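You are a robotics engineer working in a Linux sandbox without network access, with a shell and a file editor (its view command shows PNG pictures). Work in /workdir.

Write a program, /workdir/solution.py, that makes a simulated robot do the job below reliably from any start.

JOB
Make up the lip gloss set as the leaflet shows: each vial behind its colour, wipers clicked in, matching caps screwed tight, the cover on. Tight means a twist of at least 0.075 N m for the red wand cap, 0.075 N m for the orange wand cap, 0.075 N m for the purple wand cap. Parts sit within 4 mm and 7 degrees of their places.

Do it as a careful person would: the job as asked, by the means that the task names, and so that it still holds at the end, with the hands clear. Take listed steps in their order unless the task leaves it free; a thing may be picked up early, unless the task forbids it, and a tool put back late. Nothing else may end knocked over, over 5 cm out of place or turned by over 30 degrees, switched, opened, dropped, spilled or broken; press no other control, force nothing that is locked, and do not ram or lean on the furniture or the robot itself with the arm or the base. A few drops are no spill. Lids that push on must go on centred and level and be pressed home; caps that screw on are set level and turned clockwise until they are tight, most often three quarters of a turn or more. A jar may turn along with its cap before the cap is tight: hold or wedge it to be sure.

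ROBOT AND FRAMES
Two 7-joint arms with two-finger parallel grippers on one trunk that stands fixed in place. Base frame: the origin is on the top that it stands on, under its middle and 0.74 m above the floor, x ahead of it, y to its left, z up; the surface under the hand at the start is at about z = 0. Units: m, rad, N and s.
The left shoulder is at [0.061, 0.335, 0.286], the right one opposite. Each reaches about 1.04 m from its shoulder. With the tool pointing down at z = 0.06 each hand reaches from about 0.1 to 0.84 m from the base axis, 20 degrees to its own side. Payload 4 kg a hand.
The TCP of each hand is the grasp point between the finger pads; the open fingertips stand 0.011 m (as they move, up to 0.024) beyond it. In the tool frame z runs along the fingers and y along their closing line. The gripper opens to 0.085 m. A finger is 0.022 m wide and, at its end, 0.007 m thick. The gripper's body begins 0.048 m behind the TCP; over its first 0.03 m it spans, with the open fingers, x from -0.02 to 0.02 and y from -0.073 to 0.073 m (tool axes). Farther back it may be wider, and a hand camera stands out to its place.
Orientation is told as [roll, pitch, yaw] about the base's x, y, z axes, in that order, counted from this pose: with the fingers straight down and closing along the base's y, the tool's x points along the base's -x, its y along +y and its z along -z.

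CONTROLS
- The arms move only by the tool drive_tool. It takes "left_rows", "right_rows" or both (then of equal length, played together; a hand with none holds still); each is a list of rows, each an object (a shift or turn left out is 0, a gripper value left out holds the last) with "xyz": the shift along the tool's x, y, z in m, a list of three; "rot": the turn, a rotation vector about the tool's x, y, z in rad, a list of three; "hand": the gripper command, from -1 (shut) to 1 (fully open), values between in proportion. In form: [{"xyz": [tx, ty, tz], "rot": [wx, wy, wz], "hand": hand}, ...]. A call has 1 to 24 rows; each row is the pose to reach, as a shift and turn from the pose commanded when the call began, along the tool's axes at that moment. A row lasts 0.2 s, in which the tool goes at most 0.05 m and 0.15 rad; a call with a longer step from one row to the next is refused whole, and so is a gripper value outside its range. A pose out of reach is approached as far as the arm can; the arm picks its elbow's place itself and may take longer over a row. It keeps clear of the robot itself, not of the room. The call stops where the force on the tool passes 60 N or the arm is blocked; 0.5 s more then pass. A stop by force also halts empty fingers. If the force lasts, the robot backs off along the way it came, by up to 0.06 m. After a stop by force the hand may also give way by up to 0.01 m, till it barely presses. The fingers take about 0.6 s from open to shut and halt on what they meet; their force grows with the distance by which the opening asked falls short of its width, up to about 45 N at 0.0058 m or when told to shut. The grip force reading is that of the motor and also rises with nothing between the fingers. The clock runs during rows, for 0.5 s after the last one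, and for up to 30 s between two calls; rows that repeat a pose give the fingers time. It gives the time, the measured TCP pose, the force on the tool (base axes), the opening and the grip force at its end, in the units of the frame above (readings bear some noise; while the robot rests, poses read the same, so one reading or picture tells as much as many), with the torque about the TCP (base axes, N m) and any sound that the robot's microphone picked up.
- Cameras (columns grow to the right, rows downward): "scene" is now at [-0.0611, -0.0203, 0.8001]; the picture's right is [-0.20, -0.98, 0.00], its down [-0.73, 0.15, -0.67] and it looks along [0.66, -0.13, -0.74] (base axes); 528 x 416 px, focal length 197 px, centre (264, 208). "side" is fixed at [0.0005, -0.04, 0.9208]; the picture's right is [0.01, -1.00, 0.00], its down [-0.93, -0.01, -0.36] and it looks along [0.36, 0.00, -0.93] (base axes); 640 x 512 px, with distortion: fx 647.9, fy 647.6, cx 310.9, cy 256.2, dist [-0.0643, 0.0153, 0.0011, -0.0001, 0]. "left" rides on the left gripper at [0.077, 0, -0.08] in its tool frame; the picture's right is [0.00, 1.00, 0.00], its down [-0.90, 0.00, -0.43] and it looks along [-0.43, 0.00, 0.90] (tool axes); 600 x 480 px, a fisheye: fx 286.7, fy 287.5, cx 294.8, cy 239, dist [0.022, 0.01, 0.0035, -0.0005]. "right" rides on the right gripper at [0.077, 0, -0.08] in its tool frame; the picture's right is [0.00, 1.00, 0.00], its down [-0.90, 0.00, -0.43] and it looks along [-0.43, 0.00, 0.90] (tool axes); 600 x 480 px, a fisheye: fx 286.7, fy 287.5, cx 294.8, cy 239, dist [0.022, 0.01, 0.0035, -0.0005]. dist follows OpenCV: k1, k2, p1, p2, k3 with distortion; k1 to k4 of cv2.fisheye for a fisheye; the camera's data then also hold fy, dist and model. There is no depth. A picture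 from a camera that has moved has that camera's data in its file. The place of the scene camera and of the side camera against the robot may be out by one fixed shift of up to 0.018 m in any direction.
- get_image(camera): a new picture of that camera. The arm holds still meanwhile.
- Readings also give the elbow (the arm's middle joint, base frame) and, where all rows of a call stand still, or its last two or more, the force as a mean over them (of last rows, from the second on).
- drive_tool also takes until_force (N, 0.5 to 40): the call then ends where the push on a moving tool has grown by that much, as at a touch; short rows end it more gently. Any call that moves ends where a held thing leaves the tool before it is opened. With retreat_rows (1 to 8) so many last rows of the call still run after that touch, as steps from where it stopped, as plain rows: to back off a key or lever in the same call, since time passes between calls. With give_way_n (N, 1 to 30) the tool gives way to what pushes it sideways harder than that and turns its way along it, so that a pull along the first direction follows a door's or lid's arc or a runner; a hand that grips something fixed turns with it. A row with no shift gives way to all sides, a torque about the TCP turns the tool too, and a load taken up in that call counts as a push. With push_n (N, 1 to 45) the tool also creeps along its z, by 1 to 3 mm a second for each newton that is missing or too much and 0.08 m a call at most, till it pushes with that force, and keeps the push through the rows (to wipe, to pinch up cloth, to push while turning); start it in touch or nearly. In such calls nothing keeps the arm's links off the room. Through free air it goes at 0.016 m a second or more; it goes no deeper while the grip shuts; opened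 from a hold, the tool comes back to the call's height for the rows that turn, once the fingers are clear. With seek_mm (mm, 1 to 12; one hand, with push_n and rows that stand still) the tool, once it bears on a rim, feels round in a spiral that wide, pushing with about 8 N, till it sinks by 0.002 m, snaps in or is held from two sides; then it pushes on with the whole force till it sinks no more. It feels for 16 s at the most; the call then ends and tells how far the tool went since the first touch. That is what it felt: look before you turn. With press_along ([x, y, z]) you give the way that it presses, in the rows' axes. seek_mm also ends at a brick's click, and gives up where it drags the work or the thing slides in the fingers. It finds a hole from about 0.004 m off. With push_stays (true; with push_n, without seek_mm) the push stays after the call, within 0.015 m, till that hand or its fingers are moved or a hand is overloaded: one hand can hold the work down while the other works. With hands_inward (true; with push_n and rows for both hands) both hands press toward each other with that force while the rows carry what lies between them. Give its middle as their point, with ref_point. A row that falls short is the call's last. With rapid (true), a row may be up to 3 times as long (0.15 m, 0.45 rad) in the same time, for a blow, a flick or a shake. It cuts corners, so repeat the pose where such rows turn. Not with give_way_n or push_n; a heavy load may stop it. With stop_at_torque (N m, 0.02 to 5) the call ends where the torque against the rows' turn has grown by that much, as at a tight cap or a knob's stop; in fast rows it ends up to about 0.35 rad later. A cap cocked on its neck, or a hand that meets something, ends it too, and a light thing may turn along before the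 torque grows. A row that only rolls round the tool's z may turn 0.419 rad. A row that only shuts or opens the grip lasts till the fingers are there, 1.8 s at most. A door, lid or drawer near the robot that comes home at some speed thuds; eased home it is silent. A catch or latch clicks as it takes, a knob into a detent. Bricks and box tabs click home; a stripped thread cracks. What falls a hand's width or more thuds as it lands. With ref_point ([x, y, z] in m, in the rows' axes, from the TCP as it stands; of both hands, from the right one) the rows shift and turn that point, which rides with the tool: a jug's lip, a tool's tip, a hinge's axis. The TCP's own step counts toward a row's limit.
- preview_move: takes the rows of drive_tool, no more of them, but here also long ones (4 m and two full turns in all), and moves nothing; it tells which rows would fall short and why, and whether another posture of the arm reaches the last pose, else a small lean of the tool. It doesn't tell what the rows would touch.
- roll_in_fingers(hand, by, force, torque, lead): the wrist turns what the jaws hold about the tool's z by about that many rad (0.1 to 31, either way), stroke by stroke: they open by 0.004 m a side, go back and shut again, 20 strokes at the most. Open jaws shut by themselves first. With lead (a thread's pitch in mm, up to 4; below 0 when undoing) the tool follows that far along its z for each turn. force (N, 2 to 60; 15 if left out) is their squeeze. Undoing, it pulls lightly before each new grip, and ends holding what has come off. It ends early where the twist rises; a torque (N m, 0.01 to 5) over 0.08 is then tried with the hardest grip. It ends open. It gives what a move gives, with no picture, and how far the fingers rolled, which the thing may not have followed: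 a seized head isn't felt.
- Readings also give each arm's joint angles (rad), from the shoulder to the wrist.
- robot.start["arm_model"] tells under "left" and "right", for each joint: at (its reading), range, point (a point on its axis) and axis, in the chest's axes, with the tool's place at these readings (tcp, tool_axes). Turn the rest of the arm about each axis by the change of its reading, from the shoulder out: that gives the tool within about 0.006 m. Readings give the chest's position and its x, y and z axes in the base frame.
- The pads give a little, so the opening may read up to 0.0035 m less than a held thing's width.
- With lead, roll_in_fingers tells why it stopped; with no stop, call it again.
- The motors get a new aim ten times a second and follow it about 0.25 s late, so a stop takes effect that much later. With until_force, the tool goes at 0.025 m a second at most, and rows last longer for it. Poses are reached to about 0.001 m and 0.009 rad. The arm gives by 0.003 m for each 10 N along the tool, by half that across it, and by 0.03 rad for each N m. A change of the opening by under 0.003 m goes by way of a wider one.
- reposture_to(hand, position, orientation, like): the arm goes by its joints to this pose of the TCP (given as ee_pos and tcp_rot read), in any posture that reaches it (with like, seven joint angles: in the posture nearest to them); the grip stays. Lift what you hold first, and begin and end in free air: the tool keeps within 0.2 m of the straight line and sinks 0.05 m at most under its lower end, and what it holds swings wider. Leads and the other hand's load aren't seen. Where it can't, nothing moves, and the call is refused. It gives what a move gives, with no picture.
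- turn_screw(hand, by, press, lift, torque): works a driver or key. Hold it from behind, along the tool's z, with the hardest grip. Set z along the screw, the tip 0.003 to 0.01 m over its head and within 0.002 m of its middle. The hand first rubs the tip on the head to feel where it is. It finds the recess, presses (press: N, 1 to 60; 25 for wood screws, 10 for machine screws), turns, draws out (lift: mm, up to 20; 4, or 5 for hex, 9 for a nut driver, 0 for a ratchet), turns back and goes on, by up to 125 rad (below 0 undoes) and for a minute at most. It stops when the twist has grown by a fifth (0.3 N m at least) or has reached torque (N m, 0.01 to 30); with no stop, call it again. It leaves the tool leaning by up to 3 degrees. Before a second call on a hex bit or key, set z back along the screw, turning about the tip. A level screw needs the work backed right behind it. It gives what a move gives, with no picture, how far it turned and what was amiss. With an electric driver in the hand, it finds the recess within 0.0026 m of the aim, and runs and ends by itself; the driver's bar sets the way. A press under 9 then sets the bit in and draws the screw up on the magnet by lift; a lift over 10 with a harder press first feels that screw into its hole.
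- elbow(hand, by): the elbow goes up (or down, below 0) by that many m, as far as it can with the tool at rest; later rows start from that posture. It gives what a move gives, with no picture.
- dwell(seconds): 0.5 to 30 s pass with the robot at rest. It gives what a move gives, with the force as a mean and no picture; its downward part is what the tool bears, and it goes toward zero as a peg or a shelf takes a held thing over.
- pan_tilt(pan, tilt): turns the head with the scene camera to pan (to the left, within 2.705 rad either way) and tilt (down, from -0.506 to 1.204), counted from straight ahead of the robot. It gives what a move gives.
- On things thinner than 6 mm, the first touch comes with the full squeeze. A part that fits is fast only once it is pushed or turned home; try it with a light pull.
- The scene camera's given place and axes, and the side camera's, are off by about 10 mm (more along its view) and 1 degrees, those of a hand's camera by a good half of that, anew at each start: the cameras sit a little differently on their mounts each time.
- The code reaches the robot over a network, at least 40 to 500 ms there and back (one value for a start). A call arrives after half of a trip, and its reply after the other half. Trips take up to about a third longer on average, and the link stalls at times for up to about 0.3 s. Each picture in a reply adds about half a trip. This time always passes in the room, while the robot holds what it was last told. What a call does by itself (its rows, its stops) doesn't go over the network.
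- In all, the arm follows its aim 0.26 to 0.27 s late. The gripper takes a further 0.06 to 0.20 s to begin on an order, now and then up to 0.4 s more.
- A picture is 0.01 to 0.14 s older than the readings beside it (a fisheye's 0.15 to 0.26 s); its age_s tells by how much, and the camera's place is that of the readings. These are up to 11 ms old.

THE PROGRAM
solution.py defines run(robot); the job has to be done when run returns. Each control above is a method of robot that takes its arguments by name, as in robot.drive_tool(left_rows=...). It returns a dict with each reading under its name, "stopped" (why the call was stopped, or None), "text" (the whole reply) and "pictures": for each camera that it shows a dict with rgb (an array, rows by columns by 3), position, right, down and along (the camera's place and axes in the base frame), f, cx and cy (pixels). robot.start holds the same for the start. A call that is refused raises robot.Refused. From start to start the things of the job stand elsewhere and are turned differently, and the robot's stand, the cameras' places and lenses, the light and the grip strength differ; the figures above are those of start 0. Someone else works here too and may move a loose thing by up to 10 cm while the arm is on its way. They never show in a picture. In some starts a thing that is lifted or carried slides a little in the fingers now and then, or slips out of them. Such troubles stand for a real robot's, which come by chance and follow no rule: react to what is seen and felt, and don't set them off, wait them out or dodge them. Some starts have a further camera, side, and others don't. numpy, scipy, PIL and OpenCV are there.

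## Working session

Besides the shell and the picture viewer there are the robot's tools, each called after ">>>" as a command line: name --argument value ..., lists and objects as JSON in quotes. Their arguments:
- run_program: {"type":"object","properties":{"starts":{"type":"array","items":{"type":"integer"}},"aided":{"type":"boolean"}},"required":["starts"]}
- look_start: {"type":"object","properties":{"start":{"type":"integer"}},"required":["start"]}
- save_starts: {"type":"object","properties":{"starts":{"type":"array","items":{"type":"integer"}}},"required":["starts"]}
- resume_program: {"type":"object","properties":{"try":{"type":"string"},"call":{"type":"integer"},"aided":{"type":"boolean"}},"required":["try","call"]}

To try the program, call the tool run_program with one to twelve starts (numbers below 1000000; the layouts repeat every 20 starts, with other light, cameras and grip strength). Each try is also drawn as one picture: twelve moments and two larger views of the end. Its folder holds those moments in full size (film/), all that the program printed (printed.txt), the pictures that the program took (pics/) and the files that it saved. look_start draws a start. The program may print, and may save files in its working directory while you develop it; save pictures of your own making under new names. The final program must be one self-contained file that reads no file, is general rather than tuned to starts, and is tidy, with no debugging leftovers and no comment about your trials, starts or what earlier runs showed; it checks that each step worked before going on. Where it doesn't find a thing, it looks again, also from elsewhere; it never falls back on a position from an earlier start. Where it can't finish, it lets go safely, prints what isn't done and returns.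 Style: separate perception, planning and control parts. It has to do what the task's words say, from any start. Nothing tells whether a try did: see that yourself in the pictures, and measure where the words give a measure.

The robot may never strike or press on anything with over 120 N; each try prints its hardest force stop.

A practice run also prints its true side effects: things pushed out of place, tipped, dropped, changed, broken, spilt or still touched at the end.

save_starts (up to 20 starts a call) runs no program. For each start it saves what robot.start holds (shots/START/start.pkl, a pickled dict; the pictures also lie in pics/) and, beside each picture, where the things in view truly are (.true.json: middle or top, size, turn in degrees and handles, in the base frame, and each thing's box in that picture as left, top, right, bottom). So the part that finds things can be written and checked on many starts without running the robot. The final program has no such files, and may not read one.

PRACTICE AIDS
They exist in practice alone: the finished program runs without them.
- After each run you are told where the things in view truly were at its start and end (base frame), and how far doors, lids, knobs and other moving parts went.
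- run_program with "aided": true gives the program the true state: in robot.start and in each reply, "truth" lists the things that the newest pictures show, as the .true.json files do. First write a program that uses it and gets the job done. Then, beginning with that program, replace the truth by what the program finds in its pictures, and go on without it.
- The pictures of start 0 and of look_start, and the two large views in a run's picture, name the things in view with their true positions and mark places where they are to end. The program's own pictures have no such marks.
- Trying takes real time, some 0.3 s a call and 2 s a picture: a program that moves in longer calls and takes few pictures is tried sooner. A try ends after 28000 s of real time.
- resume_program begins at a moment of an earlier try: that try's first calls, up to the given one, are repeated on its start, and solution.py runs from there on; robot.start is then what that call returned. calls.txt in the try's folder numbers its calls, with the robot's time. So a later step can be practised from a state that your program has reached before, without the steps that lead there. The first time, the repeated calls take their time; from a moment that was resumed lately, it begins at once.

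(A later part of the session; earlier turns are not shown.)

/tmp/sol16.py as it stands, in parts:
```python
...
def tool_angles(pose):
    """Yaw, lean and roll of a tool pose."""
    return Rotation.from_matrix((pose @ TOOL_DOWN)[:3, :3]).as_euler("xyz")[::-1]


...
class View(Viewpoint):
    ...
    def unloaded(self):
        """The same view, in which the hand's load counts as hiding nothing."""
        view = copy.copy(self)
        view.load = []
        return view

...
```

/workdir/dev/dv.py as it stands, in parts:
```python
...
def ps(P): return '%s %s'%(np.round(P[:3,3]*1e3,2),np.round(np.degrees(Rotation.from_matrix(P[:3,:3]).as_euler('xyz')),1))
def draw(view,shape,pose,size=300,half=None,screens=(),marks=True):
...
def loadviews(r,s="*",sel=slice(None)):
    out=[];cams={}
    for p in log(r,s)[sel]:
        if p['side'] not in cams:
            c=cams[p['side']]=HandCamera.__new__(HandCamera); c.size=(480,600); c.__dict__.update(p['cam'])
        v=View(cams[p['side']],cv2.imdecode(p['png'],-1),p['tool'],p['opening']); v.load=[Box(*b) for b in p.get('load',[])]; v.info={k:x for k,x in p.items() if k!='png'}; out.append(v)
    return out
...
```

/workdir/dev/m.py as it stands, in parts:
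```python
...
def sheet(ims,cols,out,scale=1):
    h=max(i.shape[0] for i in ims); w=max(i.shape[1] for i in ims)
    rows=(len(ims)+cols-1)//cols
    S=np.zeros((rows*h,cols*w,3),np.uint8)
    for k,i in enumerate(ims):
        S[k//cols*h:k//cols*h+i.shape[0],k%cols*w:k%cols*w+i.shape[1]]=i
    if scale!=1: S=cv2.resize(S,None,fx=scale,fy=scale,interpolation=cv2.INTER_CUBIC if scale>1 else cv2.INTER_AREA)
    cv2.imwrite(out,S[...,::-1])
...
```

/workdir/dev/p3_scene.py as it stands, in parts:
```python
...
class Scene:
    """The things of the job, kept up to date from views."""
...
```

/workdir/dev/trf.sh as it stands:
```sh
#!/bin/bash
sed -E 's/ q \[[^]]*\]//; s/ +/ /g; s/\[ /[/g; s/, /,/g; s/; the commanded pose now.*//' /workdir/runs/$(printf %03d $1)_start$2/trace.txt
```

```bash
cd /workdir/dev; cat p6_job.py; cat dv.py ed.py m.py
```

```text
# ======================================================================================
# The job
# ======================================================================================

ATTEMPTS = 8
SWEEP = ((0.33, 0.36, 3.1), (0.30, 0.20, 2.9), (0.27, 0.04, 2.6), (0.25, 0.04, 1.6), (0.31, 0.20, 1.6))
SEARCH_SPOTS = lattice(np.arange(0.10, 0.63, 0.13), np.arange(-0.52, 0.66, 0.13), [0.02])
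HOVER = 0.014
LIFT = 0.02
PRESS_OPENING = 0.004
SCREW_OPENING = 0.032


class Worker:
    """Moves the arms about, looks at things, takes them up and sets them down."""

    def __init__(self, robot):
        self.link = Link(robot)
        self.arms = [Arm(self.link, side) for side in SIDES]
        self.scene = Scene()
        self.planner = Planner(self.scene, self.arms)
        self.active = self.arms[0]

    def unfold(self):
        """Draw the hands back and down, out from under the shelf, and park them."""
        for arm in self.arms:
            x, y = arm.pose[:2, 3]
            arm.reposture(arm.joints, frame((min(x, 0.30), y, 0.18), arm.pose[:3, :3]))
            arm.reposture(arm.reach.posture(arm.reach.park))

    def move(self, arm, goal):
        """Rise above the parts and cross over to above a pose."""
        space = self.planner.space(arm)
        if not arm.is_at(space.body.aloft(arm.pose)):
            arm.glide(space.body.aloft(arm.aim))
        if not arm.is_at(space.body.aloft(goal)):
            route = space.route(arm.joints, space.body.aloft(goal))
            if route is None:
                raise Setback(f"the {arm.side} arm has no clear way")
            for joints in route:
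                arm.reposture(joints)

    def travel(self, arm, goal):
        if arm is not self.active:
            self.move(self.active, self.active.reach.park)
            self.active = arm
        with self.planner.trying(goal):
            self.move(arm, goal)

    def free_arms(self):
        """The arms that may be sent to look, the active one first."""
        return [self.active] + [arm for arm in self.arms if arm is not self.active and not self.active.load]

    def look_at(self, points, screens, views, arms):
        arm, tool = self.planner.close_view(arms, points, screens, views)
        if tool is None:
            return []
        self.travel(arm, tool)
        return [arm.look()]

    def sweep(self, arm):
        """Pictures of an arm's half of the table."""
        views, side = [], np.sign(arm.reach.shoulder[1])
        for tool in [arm.reach.park] + [tool_pose((x, side * y, 0.18), side * yaw) for x, y, yaw in SWEEP]:
            self.travel(arm, tool)
            views.append(arm.look())
        return views

    def calibrate(self, arm):
        """Learn a hand camera's mount, and the stand's pose, from pictures of the stand."""
        stand, fits = self.scene.stand, []
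        for tool in self.planner.calibration_views(arm):
            self.travel(arm, tool)
            fits.append(sight_stand(stand.model, arm.look(), stand.middle))
        sound = [fit for fit in fits if fit.support > stand.model.least_support]
        pose = calibrate_mount(arm.camera, stand.model.standing, sound) if len(sound) >= 4 else None
        if pose is None:
            if sound:
                self.scene.put(stand, on_table(sound[-1].pose))
            raise Setback(f"the {arm.side} camera's pictures of the stand disagree")
        self.scene.put(stand, pose, [fit.edges[0].view for fit in sound])
        return list(stand.views)

    def sightings(self, thing):
        """Search the table for a lost thing, outward from where it was last known to be.
        Pauses at each sighting; if the search is taken up again, that one was false."""
        views, decoys, spots, centre = [], [], list(SEARCH_SPOTS), thing.last_place
        while spots:
            here = self.active.pose[:3, 3]
            spot = spots.pop(np.argmin([length(s - centre) + 0.4 * length(s - here) for s in spots]))
            near = [view for view in views if length(view.eye - spot) < 0.27 and view.shows([spot])[0]]
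            if len(near) < 3:
                views = nearest_views(views, spot, count=12) + self.look_at([spot], (), near, self.free_arms())
                if len(views) > 1 and self.scene.locate(thing, nearest_views(views, spot, count=5), decoys=decoys):
                    decoys += [box.grown(0.005) for box in thing.boxes]
                    yield
        raise Setback(f"the {thing.name} is nowhere to be seen")

    def inspect(self, thing):
        """Measure a thing's pose from close by, and catch up with changes around it."""
        sightings = self.sightings(thing)
        for _ in range(6):
            if thing.pose is None:
                next(sightings)
            expected, views = thing.middle, []
            points = apply(thing.pose, thing.model.landmarks)
            for k in range(2 if tilt(thing.pose) < 0.1 else 3):
                views += self.look_at(points, self.scene.screens(thing), views, self.free_arms()[:1 if k else 2])
            if not self.scene.track(thing, views):
                self.scene.lose(thing)
            elif length(thing.middle - expected) < 0.03:
                return
        raise Setback(f"the {thing.name} could not be measured")

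    def take(self, thing, pick):
        arm = pick.arm
        self.travel(arm, pick.tool)
        with self.planner.trying(pick.tool):
            arm.set_opening(pick.grip.opening)
            depth = max(box.corners()[:, 2].max() for box in thing.boxes) - Solid(finger_boxes(arm.opening)).lowest(pick.tool)
            arm.descend(raised(pick.tool, depth + HOVER))
        planned = thing.pose
        if not self.scene.confirm(thing, arm.look()):
            raise Setback(f"the {thing.name} is no longer where it was")
        tool = shift(*thing.middle - apply(planned, thing.model.standing.middle)) @ pick.tool
        with self.planner.trying(pick.tool):
            arm.descend(tool)
            arm.settle(tool, tolerance=0.0007)
            arm.grasp(thing, pick.grip)
        self.scene.lose(thing)
        arm.glide(raised(arm.aim, LIFT), 0.006)

    def placing(self, arm, goal):
        load = arm.load
        cost, tool = self.planner.placing(arm, load.thing, load.pose, load.grip.opening, goal)
        if cost == np.inf:
            raise Setback(f"the {arm.side} hand can't bring the {load.thing.name} to its place")
        return tool

    def measure_load(self, arm, view):
        fit = refine_held(arm.load.thing.model, view.tool @ arm.load.pose, view.unloaded())
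        if fit.support > 0.4:
            arm.load.pose = inverse(view.tool) @ fit.pose

    def lower(self, arm, goal, seat):
        """Lower the load to a pose, lining it up anew just before it enters and before the close fit begins.
        Where it lands on a rim, feel for the way in.  Returns whether it has come to rest at the pose."""
        tool, foot = goal @ inverse(arm.load.pose), arm.load.pose[:3, 3]
        stages = sorted({seat.entry, seat.catch}, reverse=True)
        for height in stages:
            if arm.feel(raised(tool, height + 0.004), step=0.004):
                break
            arm.settle(raised(tool, height + 0.004), foot)
        else:
            if not arm.feel(raised(tool, -0.008), seat.force):
                return False
        for _ in stages:
            if arm.pose[2, 3] > tool[2, 3] + seat.rest:
                arm.grope()
        return arm.pose[2, 3] < tool[2, 3] + seat.rest

    def let_go(self, arm, pose):
        arm.load.thing.last_axis = pose[:3, 0]
        self.scene.put(arm.load.thing, pose)
        arm.release()

    def set_down(self, arm, goal):
        """Carry the load to a pose away from the stand, low if the way is clear, and leave it there."""
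        tool = self.placing(arm, goal)
        above = raised(tool, LIFT)
        if above[:3, 0] @ arm.aim[:3, 0] > 0.4 and self.planner.space(arm).admits(paced(arm.aim, above, 0.01), 0.005):
            with self.planner.trying(tool):
                arm.glide(above, 0.01)
        else:
            self.travel(arm, tool)
        self.lower(arm, tool @ arm.load.pose, OPEN_SEAT)
        self.let_go(arm, arm.pose @ arm.load.pose)

    def hover(self, arm, seat):
        """Hold the load just over a seat, having seen that the stand is still there.
        Returns the load's pose in the seat, turned as it is held."""
        stand = self.scene.stand
        for _ in range(3):
            tool = self.placing(arm, raised(stand.pose @ seat.pose, seat.rest))
            self.travel(arm, tool)
            if not arm.feel(raised(tool, seat.entry + HOVER - seat.rest), step=0.005):
                view = arm.look()
                self.measure_load(arm, view)
                if self.scene.confirm(stand, view.unloaded() if arm.load.thing is self.scene.cover else view):
                    held = arm.pose @ arm.load.pose
                    return max(equivalents(arm.load.thing.model, stand.pose @ seat.pose),
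                               key=lambda pose: pose[:3, 0] @ held[:3, 0])
            self.inspect(stand)
        raise Setback("the stand is not where it was")

    def insert(self, arm, seat):
        for _ in range(3):
            goal = self.hover(arm, seat)
            if self.lower(arm, goal, seat):
                self.let_go(arm, raised(goal, (arm.pose @ arm.load.pose)[2, 3] - goal[2, 3]))
                return
        raise Setback(f"the {arm.load.thing.name} does not go in")

    def put_back(self):
        """Return whatever is held to where it was taken from."""
        for arm in self.arms:
            if arm.load:
                self.set_down(arm, arm.load.origin)

    def relocate(self, thing, places):
        """Move a thing to the first of some places that a hand can bring it to.  Returns whether there was one."""
        plan = self.planner.staging(thing, places, self.active)
        if plan:
            pick, place = plan
            self.take(thing, pick)
            self.set_down(pick.arm, place)
        return plan is not None

    def shove(self, thing):
        """Push a fallen part out of a place where no hand can take hold of it."""
        plan = self.planner.shove(thing) if tilt(thing.pose) > 0.3 else None
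        if plan is None:
            raise Setback(f"no hand can take hold of the {thing.name}")
        arm, start, end = plan
        self.travel(arm, start)
        with self.planner.trying(start):
            arm.set_opening(0.0)
            arm.descend(start)
            arm.descend(end)
        self.scene.put(thing, shift(*end[:3, 3] - start[:3, 3]) @ thing.pose)

    def find_stand(self):
        if self.scene.stand.pose is None:
            self.inspect(self.scene.stand)
        return self.scene.stand

    def make_stand_workable(self):
        """Move the stand, no farther than needed, if the hands can't work on it.  Returns whether it was moved."""
        stand = self.find_stand()
        if self.planner.workable(stand.pose, most_cost=3.0):
            return False
        self.inspect(stand)
        places = self.planner.free_places(stand, turn(z=heading(stand.pose)))
        moved = self.relocate(stand, filter(self.planner.workable, places))
        if moved:
            self.inspect(stand)
        return moved

    def reach_onto(self, thing, height, opening, arms, twist=0.0):
        """Bring an empty hand straight over a seated thing.  Returns the arm and the tool pose at
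        which the fingertips are at the given height."""
        choice = self.planner.overhead(thing, height, opening, arms, twist)
        if choice is None:
            self.make_stand_workable()
            raise Setback(f"no hand can come down on the {thing.name}")
        arm, tool = choice
        self.travel(arm, tool)
        arm.set_opening(opening)
        arm.descend(raised(tool, 0.025))
        if not self.scene.confirm(self.scene.stand, arm.look()):
            raise Setback("the stand is no longer where it was")
        return arm, tool


class Job(Worker):
    """The steps of the job.  Each looks first, does what is still to do, and checks the result."""

    def __init__(self, robot):
        super().__init__(robot)
        self.views = []
        self.sockets = {}

    def steps(self):
        yield "unfold the arms", self.unfold
        yield "survey the table", self.survey
        for arm in self.arms[::-1]:
            yield f"calibrate the {arm.side} camera", lambda arm=arm: self.views.extend(self.calibrate(arm))
        yield "find the parts", lambda: self.scene.locate_all(self.views)
        yield "bring the stand within reach", self.prepare_stand
        yield "read the stand's labels", self.read_stand
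        for step, words in ((self.fit_vial, "stand the {} vial behind its colour"),
                            (self.fit_wiper, "click a wiper into the {} vial"), (self.fit_cap, "screw the {} cap tight")):
            for colour in COLOURS:
                yield words.format(colour), partial(step, colour)
        yield "put the cover on", self.fit_cover

    def attempt(self, step):
        for remaining in reversed(range(ATTEMPTS)):
            try:
                self.put_back()
                return step()
            except Setback as setback:
                if not remaining:
                    raise
                print(f"Trying again: {setback}")

    def survey(self):
        """Get a first idea of where the leaflet and the stand are."""
        scene = self.scene
        self.views = [view for arm in self.arms for view in self.sweep(arm)]
        scene.leaflet.pose = sight_leaflet(scene.leaflet.model, self.views)
        fit = max((sight_stand(scene.stand.model, view) for view in self.views), key=lambda fit: fit.support)
        if fit.support < scene.stand.model.least_support:
            raise Setback("the stand is nowhere to be seen")
        scene.put(scene.stand, on_table(fit.pose))

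    def prepare_stand(self):
        """Bring the stand within reach.  If it has moved, calibrate anew where the cameras see it better."""
        self.make_stand_workable()
        if not any(view in self.views for view in self.scene.stand.views):
            for arm in self.arms[::-1]:
                self.calibrate(arm)
        self.views.clear()

    def read_stand(self):
        """Tell the stand's front from its back, and note which socket lies behind which colour."""
        stand = self.find_stand()
        views, screens = list(stand.views), self.scene.screens(stand)
        for spin in 2 * spins(2):
            for _ in range(2):
                clarity, colours = read_labels(stand.pose, views, screens)
                if clarity > 0.12:
                    self.sockets = dict(zip(colours, SOCKETS))
                    return
                stand.turn_round()
            labels = apply(stand.pose @ spin, lattice(SOCKETS, [-STAND_HALF[1] - 0.001], [LABEL_LEVEL]))
            eaves = block(*np.add(STAND_HALF, 0.005), STAND_TOP, STAND_TOP + 0.001).moved(stand.pose)
            views += self.look_at(labels, [eaves, *screens], views[-1:], self.free_arms())
        self.inspect(stand)
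        raise Setback("the stand's labels can't be read")

    def install(self, part, seat):
        """Bring a part to its seat, unless it is seen there already."""
        stand = self.find_stand()
        self.inspect(part)
        if not seat.holds(stand.pose, part.pose):
            goal = raised(stand.pose @ seat.pose, seat.rest)
            pick = self.planner.pick(part, goal, self.active)
            if pick is None:
                if not self.make_stand_workable() and not self.relocate(part, self.planner.lying_places(part, goal)):
                    self.shove(part)
                raise Setback(f"the {part.name} could not be brought to its place in one move")
            self.take(part, pick)
            self.insert(pick.arm, seat)
            self.inspect(part)
        if not seat.holds(stand.pose, part.pose):
            raise Setback(f"the {part.name} is not in its place")
        self.scene.seat(part)

    def fit_vial(self, colour):
        self.install(self.scene.vials[colour], vial_seat(self.sockets[colour]))

    def fit_wiper(self, colour):
        wiper, seat, snaps = self.scene.wipers[colour], wiper_seat(self.sockets[colour]), self.link.snaps
        self.install(wiper, seat)
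        arm, tool = self.reach_onto(wiper, seat.pose[2, 3] + WIPER_HEIGHT, PRESS_OPENING, self.free_arms())
        for force in (8, 16, 24):
            arm.feel(raised(tool, -0.012), force)
            home = abs(arm.pose[2, 3] - tool[2, 3]) < 0.0013
            if home and self.link.snaps > snaps:
                break
        arm.set_opening(SCREW_OPENING)
        if not home:
            raise Setback(f"the {colour} vial's wiper has not clicked in")
        wiper.pose = shift(*wiper.pose[:2, 3], seat.pose[2, 3])
        self.scene.seat(wiper)

    def fit_cap(self, colour):
        cap, seat = self.scene.caps[colour], cap_seat(self.sockets[colour])
        self.install(cap, seat)
        arm, tool = self.reach_onto(cap, seat.pose[2, 3] + 0.019, SCREW_OPENING, self.arms[::-1], twist=1.0)
        arm.descend(tool)
        arm.settle(tool, tolerance=0.0007)
        turned = arm.spin(16.0)
        askew = cap.pose[2, 3] - turned / (2 * np.pi) * THREAD_PITCH > seat.pose[2, 3] + 0.002
        if askew:
            arm.spin(-turned - 2.0)
        tight = not askew and arm.tighten(2 * CAP_RADIUS)
        arm.set_opening(SCREW_OPENING)
        self.inspect(cap)
        if not tight or abs(cap.pose[2, 3] - seat.pose[2, 3]) > 0.002:
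            raise Setback(f"the {colour} cap is not screwed down tight")
        self.scene.seat(cap)

    def fit_cover(self):
        self.install(self.scene.cover, cover_seat())

    def withdraw(self):
        """Put back what is held and park the hand; failing that, set it down on the spot and rise."""
        try:
            self.attempt(lambda: self.move(self.active, self.active.reach.park))
        except Setback:
            with suppress(Setback):
                if self.active.load:
                    self.active.feel(raised(self.active.aim, -self.active.aim[2, 3]), step=0.004)
                    self.active.release()
                self.active.glide(self.planner.space(self.active).body.aloft(self.active.aim))


def run(robot):
    job = Job(robot)
    steps = list(job.steps())
    try:
        while steps:
            job.attempt(steps[0][1])
            steps.pop(0)
        print("The set is made up.")
    except Setback as setback:
        print(f"Stopped, as {setback}.  Still to do: {'; '.join(words for words, _ in steps)}.")
    finally:
        job.withdraw()
import sys,os,glob,types,pickle,time
from m import *
PARTS=sorted(glob.glob('/workdir/dev/p[0-9]_*.py'))
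S=types.ModuleType('S'); sys.modules['S']=S
for f in PARTS: exec(compile(open(f).read(),f,'exec'),S.__dict__)
globals().update({k:v for k,v in S.__dict__.items() if not k.startswith('__')})
np.set_printoptions(linewidth=200,suppress=True,precision=2)
def tpose(t): return shift(t['centre'][0],t['centre'][1],t['foot_top_z'][0])@turn(z=np.radians(t['yaw']))
def ps(P): return '%s %s'%(np.round(P[:3,3]*1e3,2),np.round(np.degrees(Rotation.from_matrix(P[:3,:3]).as_euler('xyz')),1))
def draw(view,shape,pose,size=300,half=None,screens=(),marks=True):
    e=match_edges(view,shape,pose,2,screens); u=view.project(apply(pose,e.points))
    if len(u)==0: u=view.project(apply(pose,[shape.middle]))
    c=np.round((u.max(0)+u.min(0))/2); half=half or int((u.max(0)-u.min(0)).max()*.6+8)
    k=size/(2*half+1)
    M=np.array([[k,0,(half+.5-c[0])*k-.5],[0,k,(half+.5-c[1])*k-.5]])
    im=cv2.warpAffine(np.clip(view.rgb,0,255).astype(np.uint8),M,(size,size),flags=cv2.INTER_CUBIC)
    if marks:
      for p,f in zip(u,e.found&(abs(e.misses(pose))<1.2)):
        q=M@np.r_[p,1]; cv2.circle(im,(int(round(q[0])),int(round(q[1]))),1,(0,255,0) if f else (0,200,255),-1)
    return np.ascontiguousarray(im[::-1,::-1])
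def loadviews(r,s="*",sel=slice(None)):
    out=[];cams={}
    for p in log(r,s)[sel]:
        if p['side'] not in cams:
            c=cams[p['side']]=HandCamera.__new__(HandCamera); c.size=(480,600); c.__dict__.update(p['cam'])
        v=View(cams[p['side']],cv2.imdecode(p['png'],-1),p['tool'],p['opening']); v.load=[Box(*b) for b in p.get('load',[])]; v.info={k:x for k,x in p.items() if k!='png'}; out.append(v)
    return out
def u8(v,g=1): return np.ascontiguousarray(np.clip(v.rgb*g,0,255).astype(np.uint8)[::-1,::-1])
def crop(v,P,half,size=300,g=1.2):
    u=v.project(np.array([P],float))[0]
    return cv2.resize(cv2.getRectSubPix(np.clip(v.rgb*g,0,255).astype(np.uint8),(2*half,2*half),tuple(map(float,u)))[::-1,::-1],(size,size),interpolation=cv2.INTER_CUBIC)
def recal(V,sel):
    m=stand_model()
    for side in SIDES:
        W=[v for v in sel if v.info['side']==side]
        if not W: continue
        W[0].camera.mount=shift(*CAMERA_PLACE) @ turn(y=-CAMERA_PITCH) @ turn(z=np.pi / 2)
        fits=[fit_shape(m.standing,mark_guesses(m,[v])[0],[v],freedom(height=.01,tip=.02)) for v in W]
        r=calibrate_mount(W[0].camera,m.standing,fits); print('cal',side,ps(r),ps(W[0].camera.mount))
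def picviews(r,s,n=None):
    st=start(s%20); out=[]; cams={}
    for f in sorted(glob.glob(f'/workdir/runs/{r:03d}_start{s}/pics/*.png'))[:n and n+4]:
        if os.path.basename(f).startswith('000'): continue
        j=json.load(open(f[:-3]+'json')); side=f[:-4].split('_')[-1]; rgb=cv2.imread(f)[...,::-1]
        if side not in cams: cams[side]=HandCamera({**j,'rgb':rgb})
        c=cams[side]; R=np.array([j['right'],j['down'],j['along']]).T; R=Rotation.from_matrix(R).as_matrix()
        out.append(View(c,rgb,frame(j['position'],R)@inverse(c.mount),.085))
    return out[:n]
def sub(f,a,b):
    s=open(f).read(); assert s.count(a)==1,(f,s.count(a),a[:60]); open(f,'w').write(s.replace(a,b))
def span(f,a,z,b):
    s=open(f).read(); assert s.count(a)==1,(f,s.count(a),a); i=s.index(a); j=s.index(z,i+1) if z else len(s); open(f,'w').write(s[:i]+b+s[j:])
import json,glob,pickle,numpy as np,cv2
def truth(s):
    T={}
    out=[]
    for f in sorted(glob.glob(f'/workdir/shots/{s}/pics/*.true.json')):
        for t in json.load(open(f))['things']:
            k=(t['name'],tuple(t.get('centre',t.get('top',[]))))
            if k not in T: T[k]=t
    return list(T.values())
def start(s): return pickle.load(open(f'/workdir/shots/{s}/start.pkl','rb'))
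def sheet(ims,cols,out,scale=1):
    h=max(i.shape[0] for i in ims); w=max(i.shape[1] for i in ims)
    rows=(len(ims)+cols-1)//cols
    S=np.zeros((rows*h,cols*w,3),np.uint8)
    for k,i in enumerate(ims):
        S[k//cols*h:k//cols*h+i.shape[0],k%cols*w:k%cols*w+i.shape[1]]=i
    if scale!=1: S=cv2.resize(S,None,fx=scale,fy=scale,interpolation=cv2.INTER_CUBIC if scale>1 else cv2.INTER_AREA)
    cv2.imwrite(out,S[...,::-1])
def log(r,s="*"):
    return pickle.load(open(glob.glob(f'/workdir/runs/{r:03d}_start{s}/log.pkl')[0],'rb'))
```

```bash
cd /workdir/dev; cat t11.py; ls ../runs; for s in 5 6 7 8 9 10; do ./trf.sh 17 $s | grep -E "HELD" | awk -v s=$s '{print s, $0}'; done | cut -c1-170 | awk '{ if ($0 ~ /ERR/) print }' | head -120
```

```text
# held fits on all logged hover pictures
from dv import *
OFF={'vial':(0,0,.035),'cap':(0,0,-.0097),'wiper':(0,0,.0075),'cover':(0,0,.049),'stand':(0,0,.015)}
sc=Scene(); TH={t.name:t for t in sc.parts}
for d in sorted(glob.glob('/workdir/runs/%s_start*/log.pkl'%sys.argv[1])):
    r,s=int(d.split('/')[-2][:3]),int(d.split('start')[1].split('/')[0]); L=log(r,s); out=[]
    for k,p in enumerate(L):
        if p.get('held') and p['who'].endswith('hover>look'):
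            c=HandCamera.__new__(HandCamera); c.size=(480,600); c.__dict__.update(p['cam'])
            v=View(c,cv2.imdecode(p['png'],-1),p['tool'],p['opening']); n,h=p['held']; m=TH[n].model
            f=refine_held(m,v.tool@h,v); ce=apply(f.pose,OFF[m.kind])
            T=[t for t in p['truth'] or [] if m.kind in t['name'] and 'board' not in t['name']]
            t=min(T,key=lambda t:length(ce-t['centre'])) if T else None
            out.append('%d:%s %.2f %s t%.0f/%s'%(k,n[0]+m.kind[:2],f.support,t and np.round((ce-t['centre'])*1e3,1),np.degrees(tilt(f.pose)),t and t['tilt']))
    print(r,s,' | '.join(out))
002_start0
003_start13
003_start5
004_start5
005_start5
006_start5
007_start5
008_start5
009_start5
010_start14
010_start3
010_start4
011_start0
011_start13
011_start7
011_start9
012_start13
012_start14
012_start6
013_start0
013_start13
013_start5
014_start0
015_start1
015_start12
015_start14
015_start17
015_start2
015_start3
015_start4
015_start9
016_start12
016_start14
016_start17
016_start2
016_start3
016_start4
017_start10
017_start5
017_start6
017_start7
017_start8
017_start9
5  HELD red vial sup 0.97/60 moved [0.1 0. -0.4] [-0. -0. 0.] ERR [-0.1 0.4 0.1] yaw -30.0 tilt 0
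5  HELD orange vial sup 0.93/60 moved [-0.1 -0. -0.2] [-0. 0. 0.] ERR [-0.7 0.1 -0.5] yaw -120.0 tilt 0
5  HELD purple vial sup 0.52/97 moved [-0. 0. 0.1] [0. -0. 0.] ERR [0.5 -0. 0. ] yaw -119.0 tilt 0
5  HELD wiper sup 0.76/50 moved [0. -0. 0.7] [-0. -0. 0.] ERR [0.4 -1. 1.2] yaw -146.0 tilt 0
6  HELD red vial sup 0.94/53 moved [-0. 0.1 -0.7] [0. -0. -0.] ERR [-0.4 0.1 -0.5] yaw -55.0 tilt 0
6  HELD orange vial sup 0.94/52 moved [-0. 0. -0.5] [0. 0. -0.] ERR [-0.7 -0.4 -1.9] yaw -55.0 tilt 0
6  HELD purple vial sup 0.94/52 moved [-0. 0. -0.4] [0. 0. 0.] ERR [0.9 0.1 -0.8] yaw 125.0 tilt 0
6  HELD wiper sup 0.80/46 moved [0. 0. 0.2] [0. -0. 0.] ERR [0. -0.3 0.7] yaw 1.0 tilt 0
6  HELD wiper sup 0.77/44 moved [0. -0.1 -0.5] [-0. -0. 0.] ERR [-0. 0.5 0.4] yaw -8.0 tilt 1
6  HELD wiper sup 0.81/53 moved [0. -0. 0.1] [-0. -0. 0.] ERR [-0.1 0. 0.6] yaw -93.0 tilt 1
7  HELD red vial sup 0.95/57 moved [0.1 -0.1 -0.5] [-0. -0. -0.] ERR [-0.2 0.8 -0. ] yaw 90.0 tilt 0
7  HELD orange vial sup 0.92/59 moved [-0. -0.1 -0.6] [-0. 0. -0.] ERR [-0.1 0. -0.8] yaw 91.0 tilt 0
7  HELD purple vial sup 0.88/58 moved [-0.1 0.1 -0.9] [0. 0. -0.] ERR [-0.7 0.4 -1.5] yaw -180.0 tilt 0
7  HELD wiper sup 0.88/50 moved [0. -0. -0.1] [-0. -0. 0.] ERR [0. -0.3 -0.3] yaw 128.0 tilt 1
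7  HELD wiper sup 0.93/54 moved [0. 0. -0.1] [0. 0. 0.] ERR [0.2 -0.3 -0.5] yaw 165.0 tilt 0
7  HELD wiper sup 0.85/48 moved [0. -0. -0.4] [0. -0. 0.] ERR [-0.5 0.5 -0.1] yaw 93.0 tilt 1
7  HELD red cap sup 0.90/51 moved [0. -0.1 0.4] [-0. -0. -0.] ERR [-0.6 0.4 0. ] yaw -107.0 tilt 0
7  HELD orange cap sup 0.54/83 moved [0. -0. 0.4] [-0. -0. 0.] ERR [0.4 0.5 0.6] yaw -137.0 tilt 0
7  HELD purple cap sup 0.85/52 moved [-0. 0. 0.2] [0. -0. 0.] ERR [0.6 0.3 0.8] yaw -28.0 tilt 1
8  HELD red vial sup 0.87/52 moved [0. 0.1 -0.2] [0. -0. -0.] ERR [0. 0.5 -1. ] yaw -33.0 tilt 0
8  HELD orange vial sup 0.87/54 moved [-0. -0.1 -1.5] [-0. 0. -0.] ERR [0.5 0.1 -1.2] yaw -122.0 tilt 0
8  HELD purple vial sup 0.71/82 moved [0. -0.2 -0.5] [-0. 0. -0.] ERR [-0.1 -0.8 -0. ] yaw -122.0 tilt 0
8  HELD wiper sup 0.82/40 moved [2.7 -0.1 -8.1] [0. -0.8 -0. ] ERR [-1.7 -2.7 -6.9] yaw 52.0 tilt 14
8  HELD wiper sup 0.72/40 moved [0. -0.1 0.8] [0. 0. 0.] ERR [-2.6 -0.9 -7.4] yaw 52.0 tilt 11
8  HELD wiper sup 0.72/40 moved [0. -0.1 0.1] [0. 0. -0.] ERR [-3.4 -1.1 -6.6] yaw 52.0 tilt 11
8  HELD wiper sup 0.76/38 moved [0. -0. -0.2] [-0. -0. -0.] ERR [0.7 -0.2 0.1] yaw -52.0 tilt 3
8  HELD wiper sup 0.67/54 moved [-0.1 -0. -0.4] [-0. -0. 0.] ERR [-0.1 -0. -0.1] yaw -60.0 tilt 1
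8  HELD wiper sup 0.79/58 moved [0. -0.1 -0.3] [-0. -0. 0.] ERR [-0.4 -0.3 -0.3] yaw -18.0 tilt 0
8  HELD red cap sup 0.88/65 moved [-0. 0. 0.3] [-0. 0. 0.] ERR [0.1 -0.3 0.4] yaw 48.0 tilt 0
8  HELD orange cap sup 0.68/104 moved [0. 0.3 -1. ] [0.1 -0. -0. ] ERR [3.6 -2.3 -1. ] yaw 124.0 tilt 4
8  HELD orange cap sup 0.69/116 moved [0. 0.3 -0.2] [0.2 -0. -0. ] ERR [6.5 -4.2 -1.8] yaw 124.0 tilt 11
8  HELD orange cap sup 0.62/103 moved [-0. -0.2 0.9] [-0.1 0. 0. ] ERR [10. -6.5 -1.7] yaw 123.0 tilt 19
8  HELD orange cap sup 0.91/100 moved [-0. 0.2 0. ] [0.1 -0. -0. ] ERR [1.2 -0.9 0.1] yaw 123.0 tilt 0
8  HELD purple cap sup 0.86/96 moved [0. 0.2 0.4] [0.1 -0. -0. ] ERR [0.2 -0.6 1. ] yaw 125.0 tilt 1
9  HELD red vial sup 0.74/54 moved [0. -0. -0.8] [-0. 0. -0.] ERR [-0.4 0.1 -0.2] yaw 91.0 tilt 0
9  HELD orange vial sup 0.53/98 moved [0. 0. -3.1] [-0. 0. -0.] ERR [1. 0.2 -3.4] yaw 92.0 tilt 2
9  HELD purple vial sup 0.87/53 moved [-0.1 0. -0.6] [0. 0. -0.] ERR [0.6 0.4 -0.7] yaw 92.0 tilt 0
9  HELD wiper sup 0.74/54 moved [0. -0. -0.] [0. -0. -0.] ERR [0.4 -0.1 0.4] yaw -140.0 tilt 2
9  HELD wiper sup 0.74/54 moved [0. -0.1 0.1] [-0. -0. -0.] ERR [-0.2 -0.3 0.3] yaw -149.0 tilt 1
9  HELD wiper sup 0.65/46 moved [0. -0. -0.2] [-0. -0. -0.] ERR [-0.4 0.2 0.3] yaw -107.0 tilt 1
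10  HELD red vial sup 0.69/52 moved [-0.1 0.1 -0.4] [0. 0. -0.] ERR [-0.3 -0.2 0.5] yaw -113.0 tilt 0
10  HELD orange vial sup 0.62/76 moved [-0.1 -0.2 -0.2] [0. 0. -0.] ERR [-0.1 -0.2 0.3] yaw 157.0 tilt 0
```

```bash
cd /workdir/dev; cat > v1.py <<'E'
from dv import *
V=loadviews(17,8,slice(120,132)); sc=Scene(); ims=[]
for k,v in enumerate(V):
    if v.info['held'] and v.info['who'].endswith('hover>look'):
        n,h=v.info['held']; m=sc.caps['orange'].model; print(120+k,n,ps(h),np.degrees(tool_angles(v.tool)))
        ims.append(draw(v.unloaded(),m.bare,v.tool@h,size=400,half=130))
sheet(ims,4,'../view/a.png')
E
python3 v1.py; ./trf.sh 17 8 | grep -n -B22 -A3 "HELD orange cap sup 0.68" | cut -c1-210
```

```text
123 orange cap [14.65  0.   31.04] [180. -56. 180.] [150.52 -55.81  -0.29]
124 orange cap [15.47  0.25 31.61] [-179.9  -56.  -180. ] [149.89 -56.21  -0.11]
125 orange cap [15.6   0.59 31.71] [-179.7  -56.  -180. ] [150.52 -55.98  -0.57]
130 orange cap [14.02  0.   30.86] [180.  -55.8 180. ] [149.71 -55.69   0.4 ]
580-#477 t=1199 fit_cap>inspect>look_at>move>reposture R [139.1 -121.4 149.8] [-0.002,0.002,2.618] F [-0.2,0.1,0.7] T [-0.04,-0.02,-0.03] w 34.0 0.0 | 
581-#478 fit_cap>inspect>look_at>look PIC 119
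582-#479 t=1211 fit_cap>inspect>look_at>move>reposture R [139.5 -121.1 149.5] [0.002,0.002,-0.005] F [-0.3,1.3,0.2] T [0.02,0.01,0.0] w 34.0 0.0 | 
583-#480 fit_cap>inspect>look_at>look PIC 120
584-#481 t=1224 fit_cap>inspect>look_at>move>reposture R [259.8 -240.3 149.5] [0.001,-0.002,1.574] F [0.7,-0.8,-0.5] T [0.04,0.02,0.0] w 34.0 0.0 | 
585-#482 fit_cap>inspect>look_at>look PIC 121
586- LOC orange cap [119,120,121] True sup 0.89 0.2s [112.5 -209.3 11.6] [96.1 86.4 111.9] ERR [0.2 0. 0.7] yaw -74.0 tilt 90
587-#483 t=1229 fit_cap>take>move>reposture R [310.3 -419.8 169.9] [-0.002,0.002,1.999] F [0.2,-0.3,0.1] T [0.02,-0.01,0.02] w 34.0 0.0 | 
588-#484 t=1238 fit_cap>take>move>reposture L [140.7 -201.3 152.2] [0.002,0.597,0.281] F [0.0,-0.3,0.1] T [0.02,0.01,0.0] w 32.0 0.0 | 
589-#485 t=1239 fit_cap>take>set_opening L [140.9 -201.4 152.2] [0.002,0.597,0.272] F [-0.8,-0.5,-0.3] T [0.03,-0.01,0.02] w 37.2 0.0 | 
590-#486 t=1244 fit_cap>take>descend>glide {'until_force': 4} L [141.4 -201.7 62.5] [0.004,0.599,0.272] F [-0.2,0.1,1.1] T [0.01,-0.02,0.0] w 37.2 0.0 | 
591-#487 fit_cap>take>look PIC 122
592- CONF orange cap True sup 0.85/116 [112.7 -209.1 11.9] [-100.7 86.3 -84.9] ERR [0.3 0.3 1. ] yaw -74.0 tilt 90
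593-#488 t=1247 fit_cap>take>descend>glide {'until_force': 4} L [140.8 -200.2 29.6] [0.002,0.597,0.272] F [0.6,0.4,0.1] T [0.0,-0.02,0.01] w 37.2 0.2 | 
594-#489 t=1248 fit_cap>take>settle L [140.6 -201.2 29.7] [0.002,0.597,0.272] F [0.4,0.0,0.0] T [-0.01,-0.01,-0.04] w 37.2 0.0 | 
595-#490 t=1250 fit_cap>take>grasp>squeeze>set_opening L [141.4 -201.5 29.1] [-0.003,0.605,0.269] F [0.2,-0.4,-0.1] T [0.02,0.01,-0.01] w 21.9 21.3 | 
596-#491 t=1252 fit_cap>take>glide L [142. -202.2 50.1] [-0.005,0.604,0.267] F [-0.5,-0.1,0.2] T [-0.01,-0.02,-0.01] w 21.9 21.6 | 
597-#492 t=1255 fit_cap>insert>hover>move>glide L [141.2 -203.1 155.5] [-0.005,0.604,0.267] F [-0.9,0.6,-0.4] T [0.02,0.02,0.01] w 21.9 21.4 | 
598-#493 t=1259 fit_cap>insert>hover>move>reposture L [189.8 -70.4 187. ] [0.709,-0.051,1.391] F [0.1,0.7,-0.3] T [0.01,0.0,0.01] w 21.9 21.5 | 
599-#494 t=1263 fit_cap>insert>hover>move>reposture L [231.2 59.1 206.4] [0.002,-0.981,2.613] F [-0.5,0.0,-0.7] T [0.01,-0.02,0.0] w 21.9 20.9 | 
600-#495 t=1265 fit_cap>insert>hover>feel {'until_force': 4} L [230.8 59.2 179.3] [-0.005,-0.974,2.627] F [0.1,0.1,0.5] T [0.0,0.04,-0.02] w 21.9 21.2 | 
601-#496 fit_cap>insert>hover>look PIC 123
602: HELD orange cap sup 0.68/104 moved [0. 0.3 -1. ] [0.1 -0. -0. ] ERR [3.6 -2.3 -1. ] yaw 124.0 tilt 4
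603- CONF stand True sup 0.98/42 [215.7 67.7 0. ] [0. 0. 146.8] ERR [-1.3 -0.3 -0. ] yaw 146.0 tilt 0
604-#497 t=1268 fit_cap>insert>lower>feel {'until_force': 4} L [231.3 58.2 171. ] [-0.005,-0.974,2.627] F [0.2,0.3,-0.6] T [-0.01,0.0,-0.02] w 21.9 21.3 | 
605-#498 t=1269 fit_cap>insert>lower>settle L [231.2 59.3 169.9] [-0.005,-0.974,2.627] F [0.2,0.4,-0.5] T [0.03,-0.02,-0.01] w 21.9 21.5 | 
```

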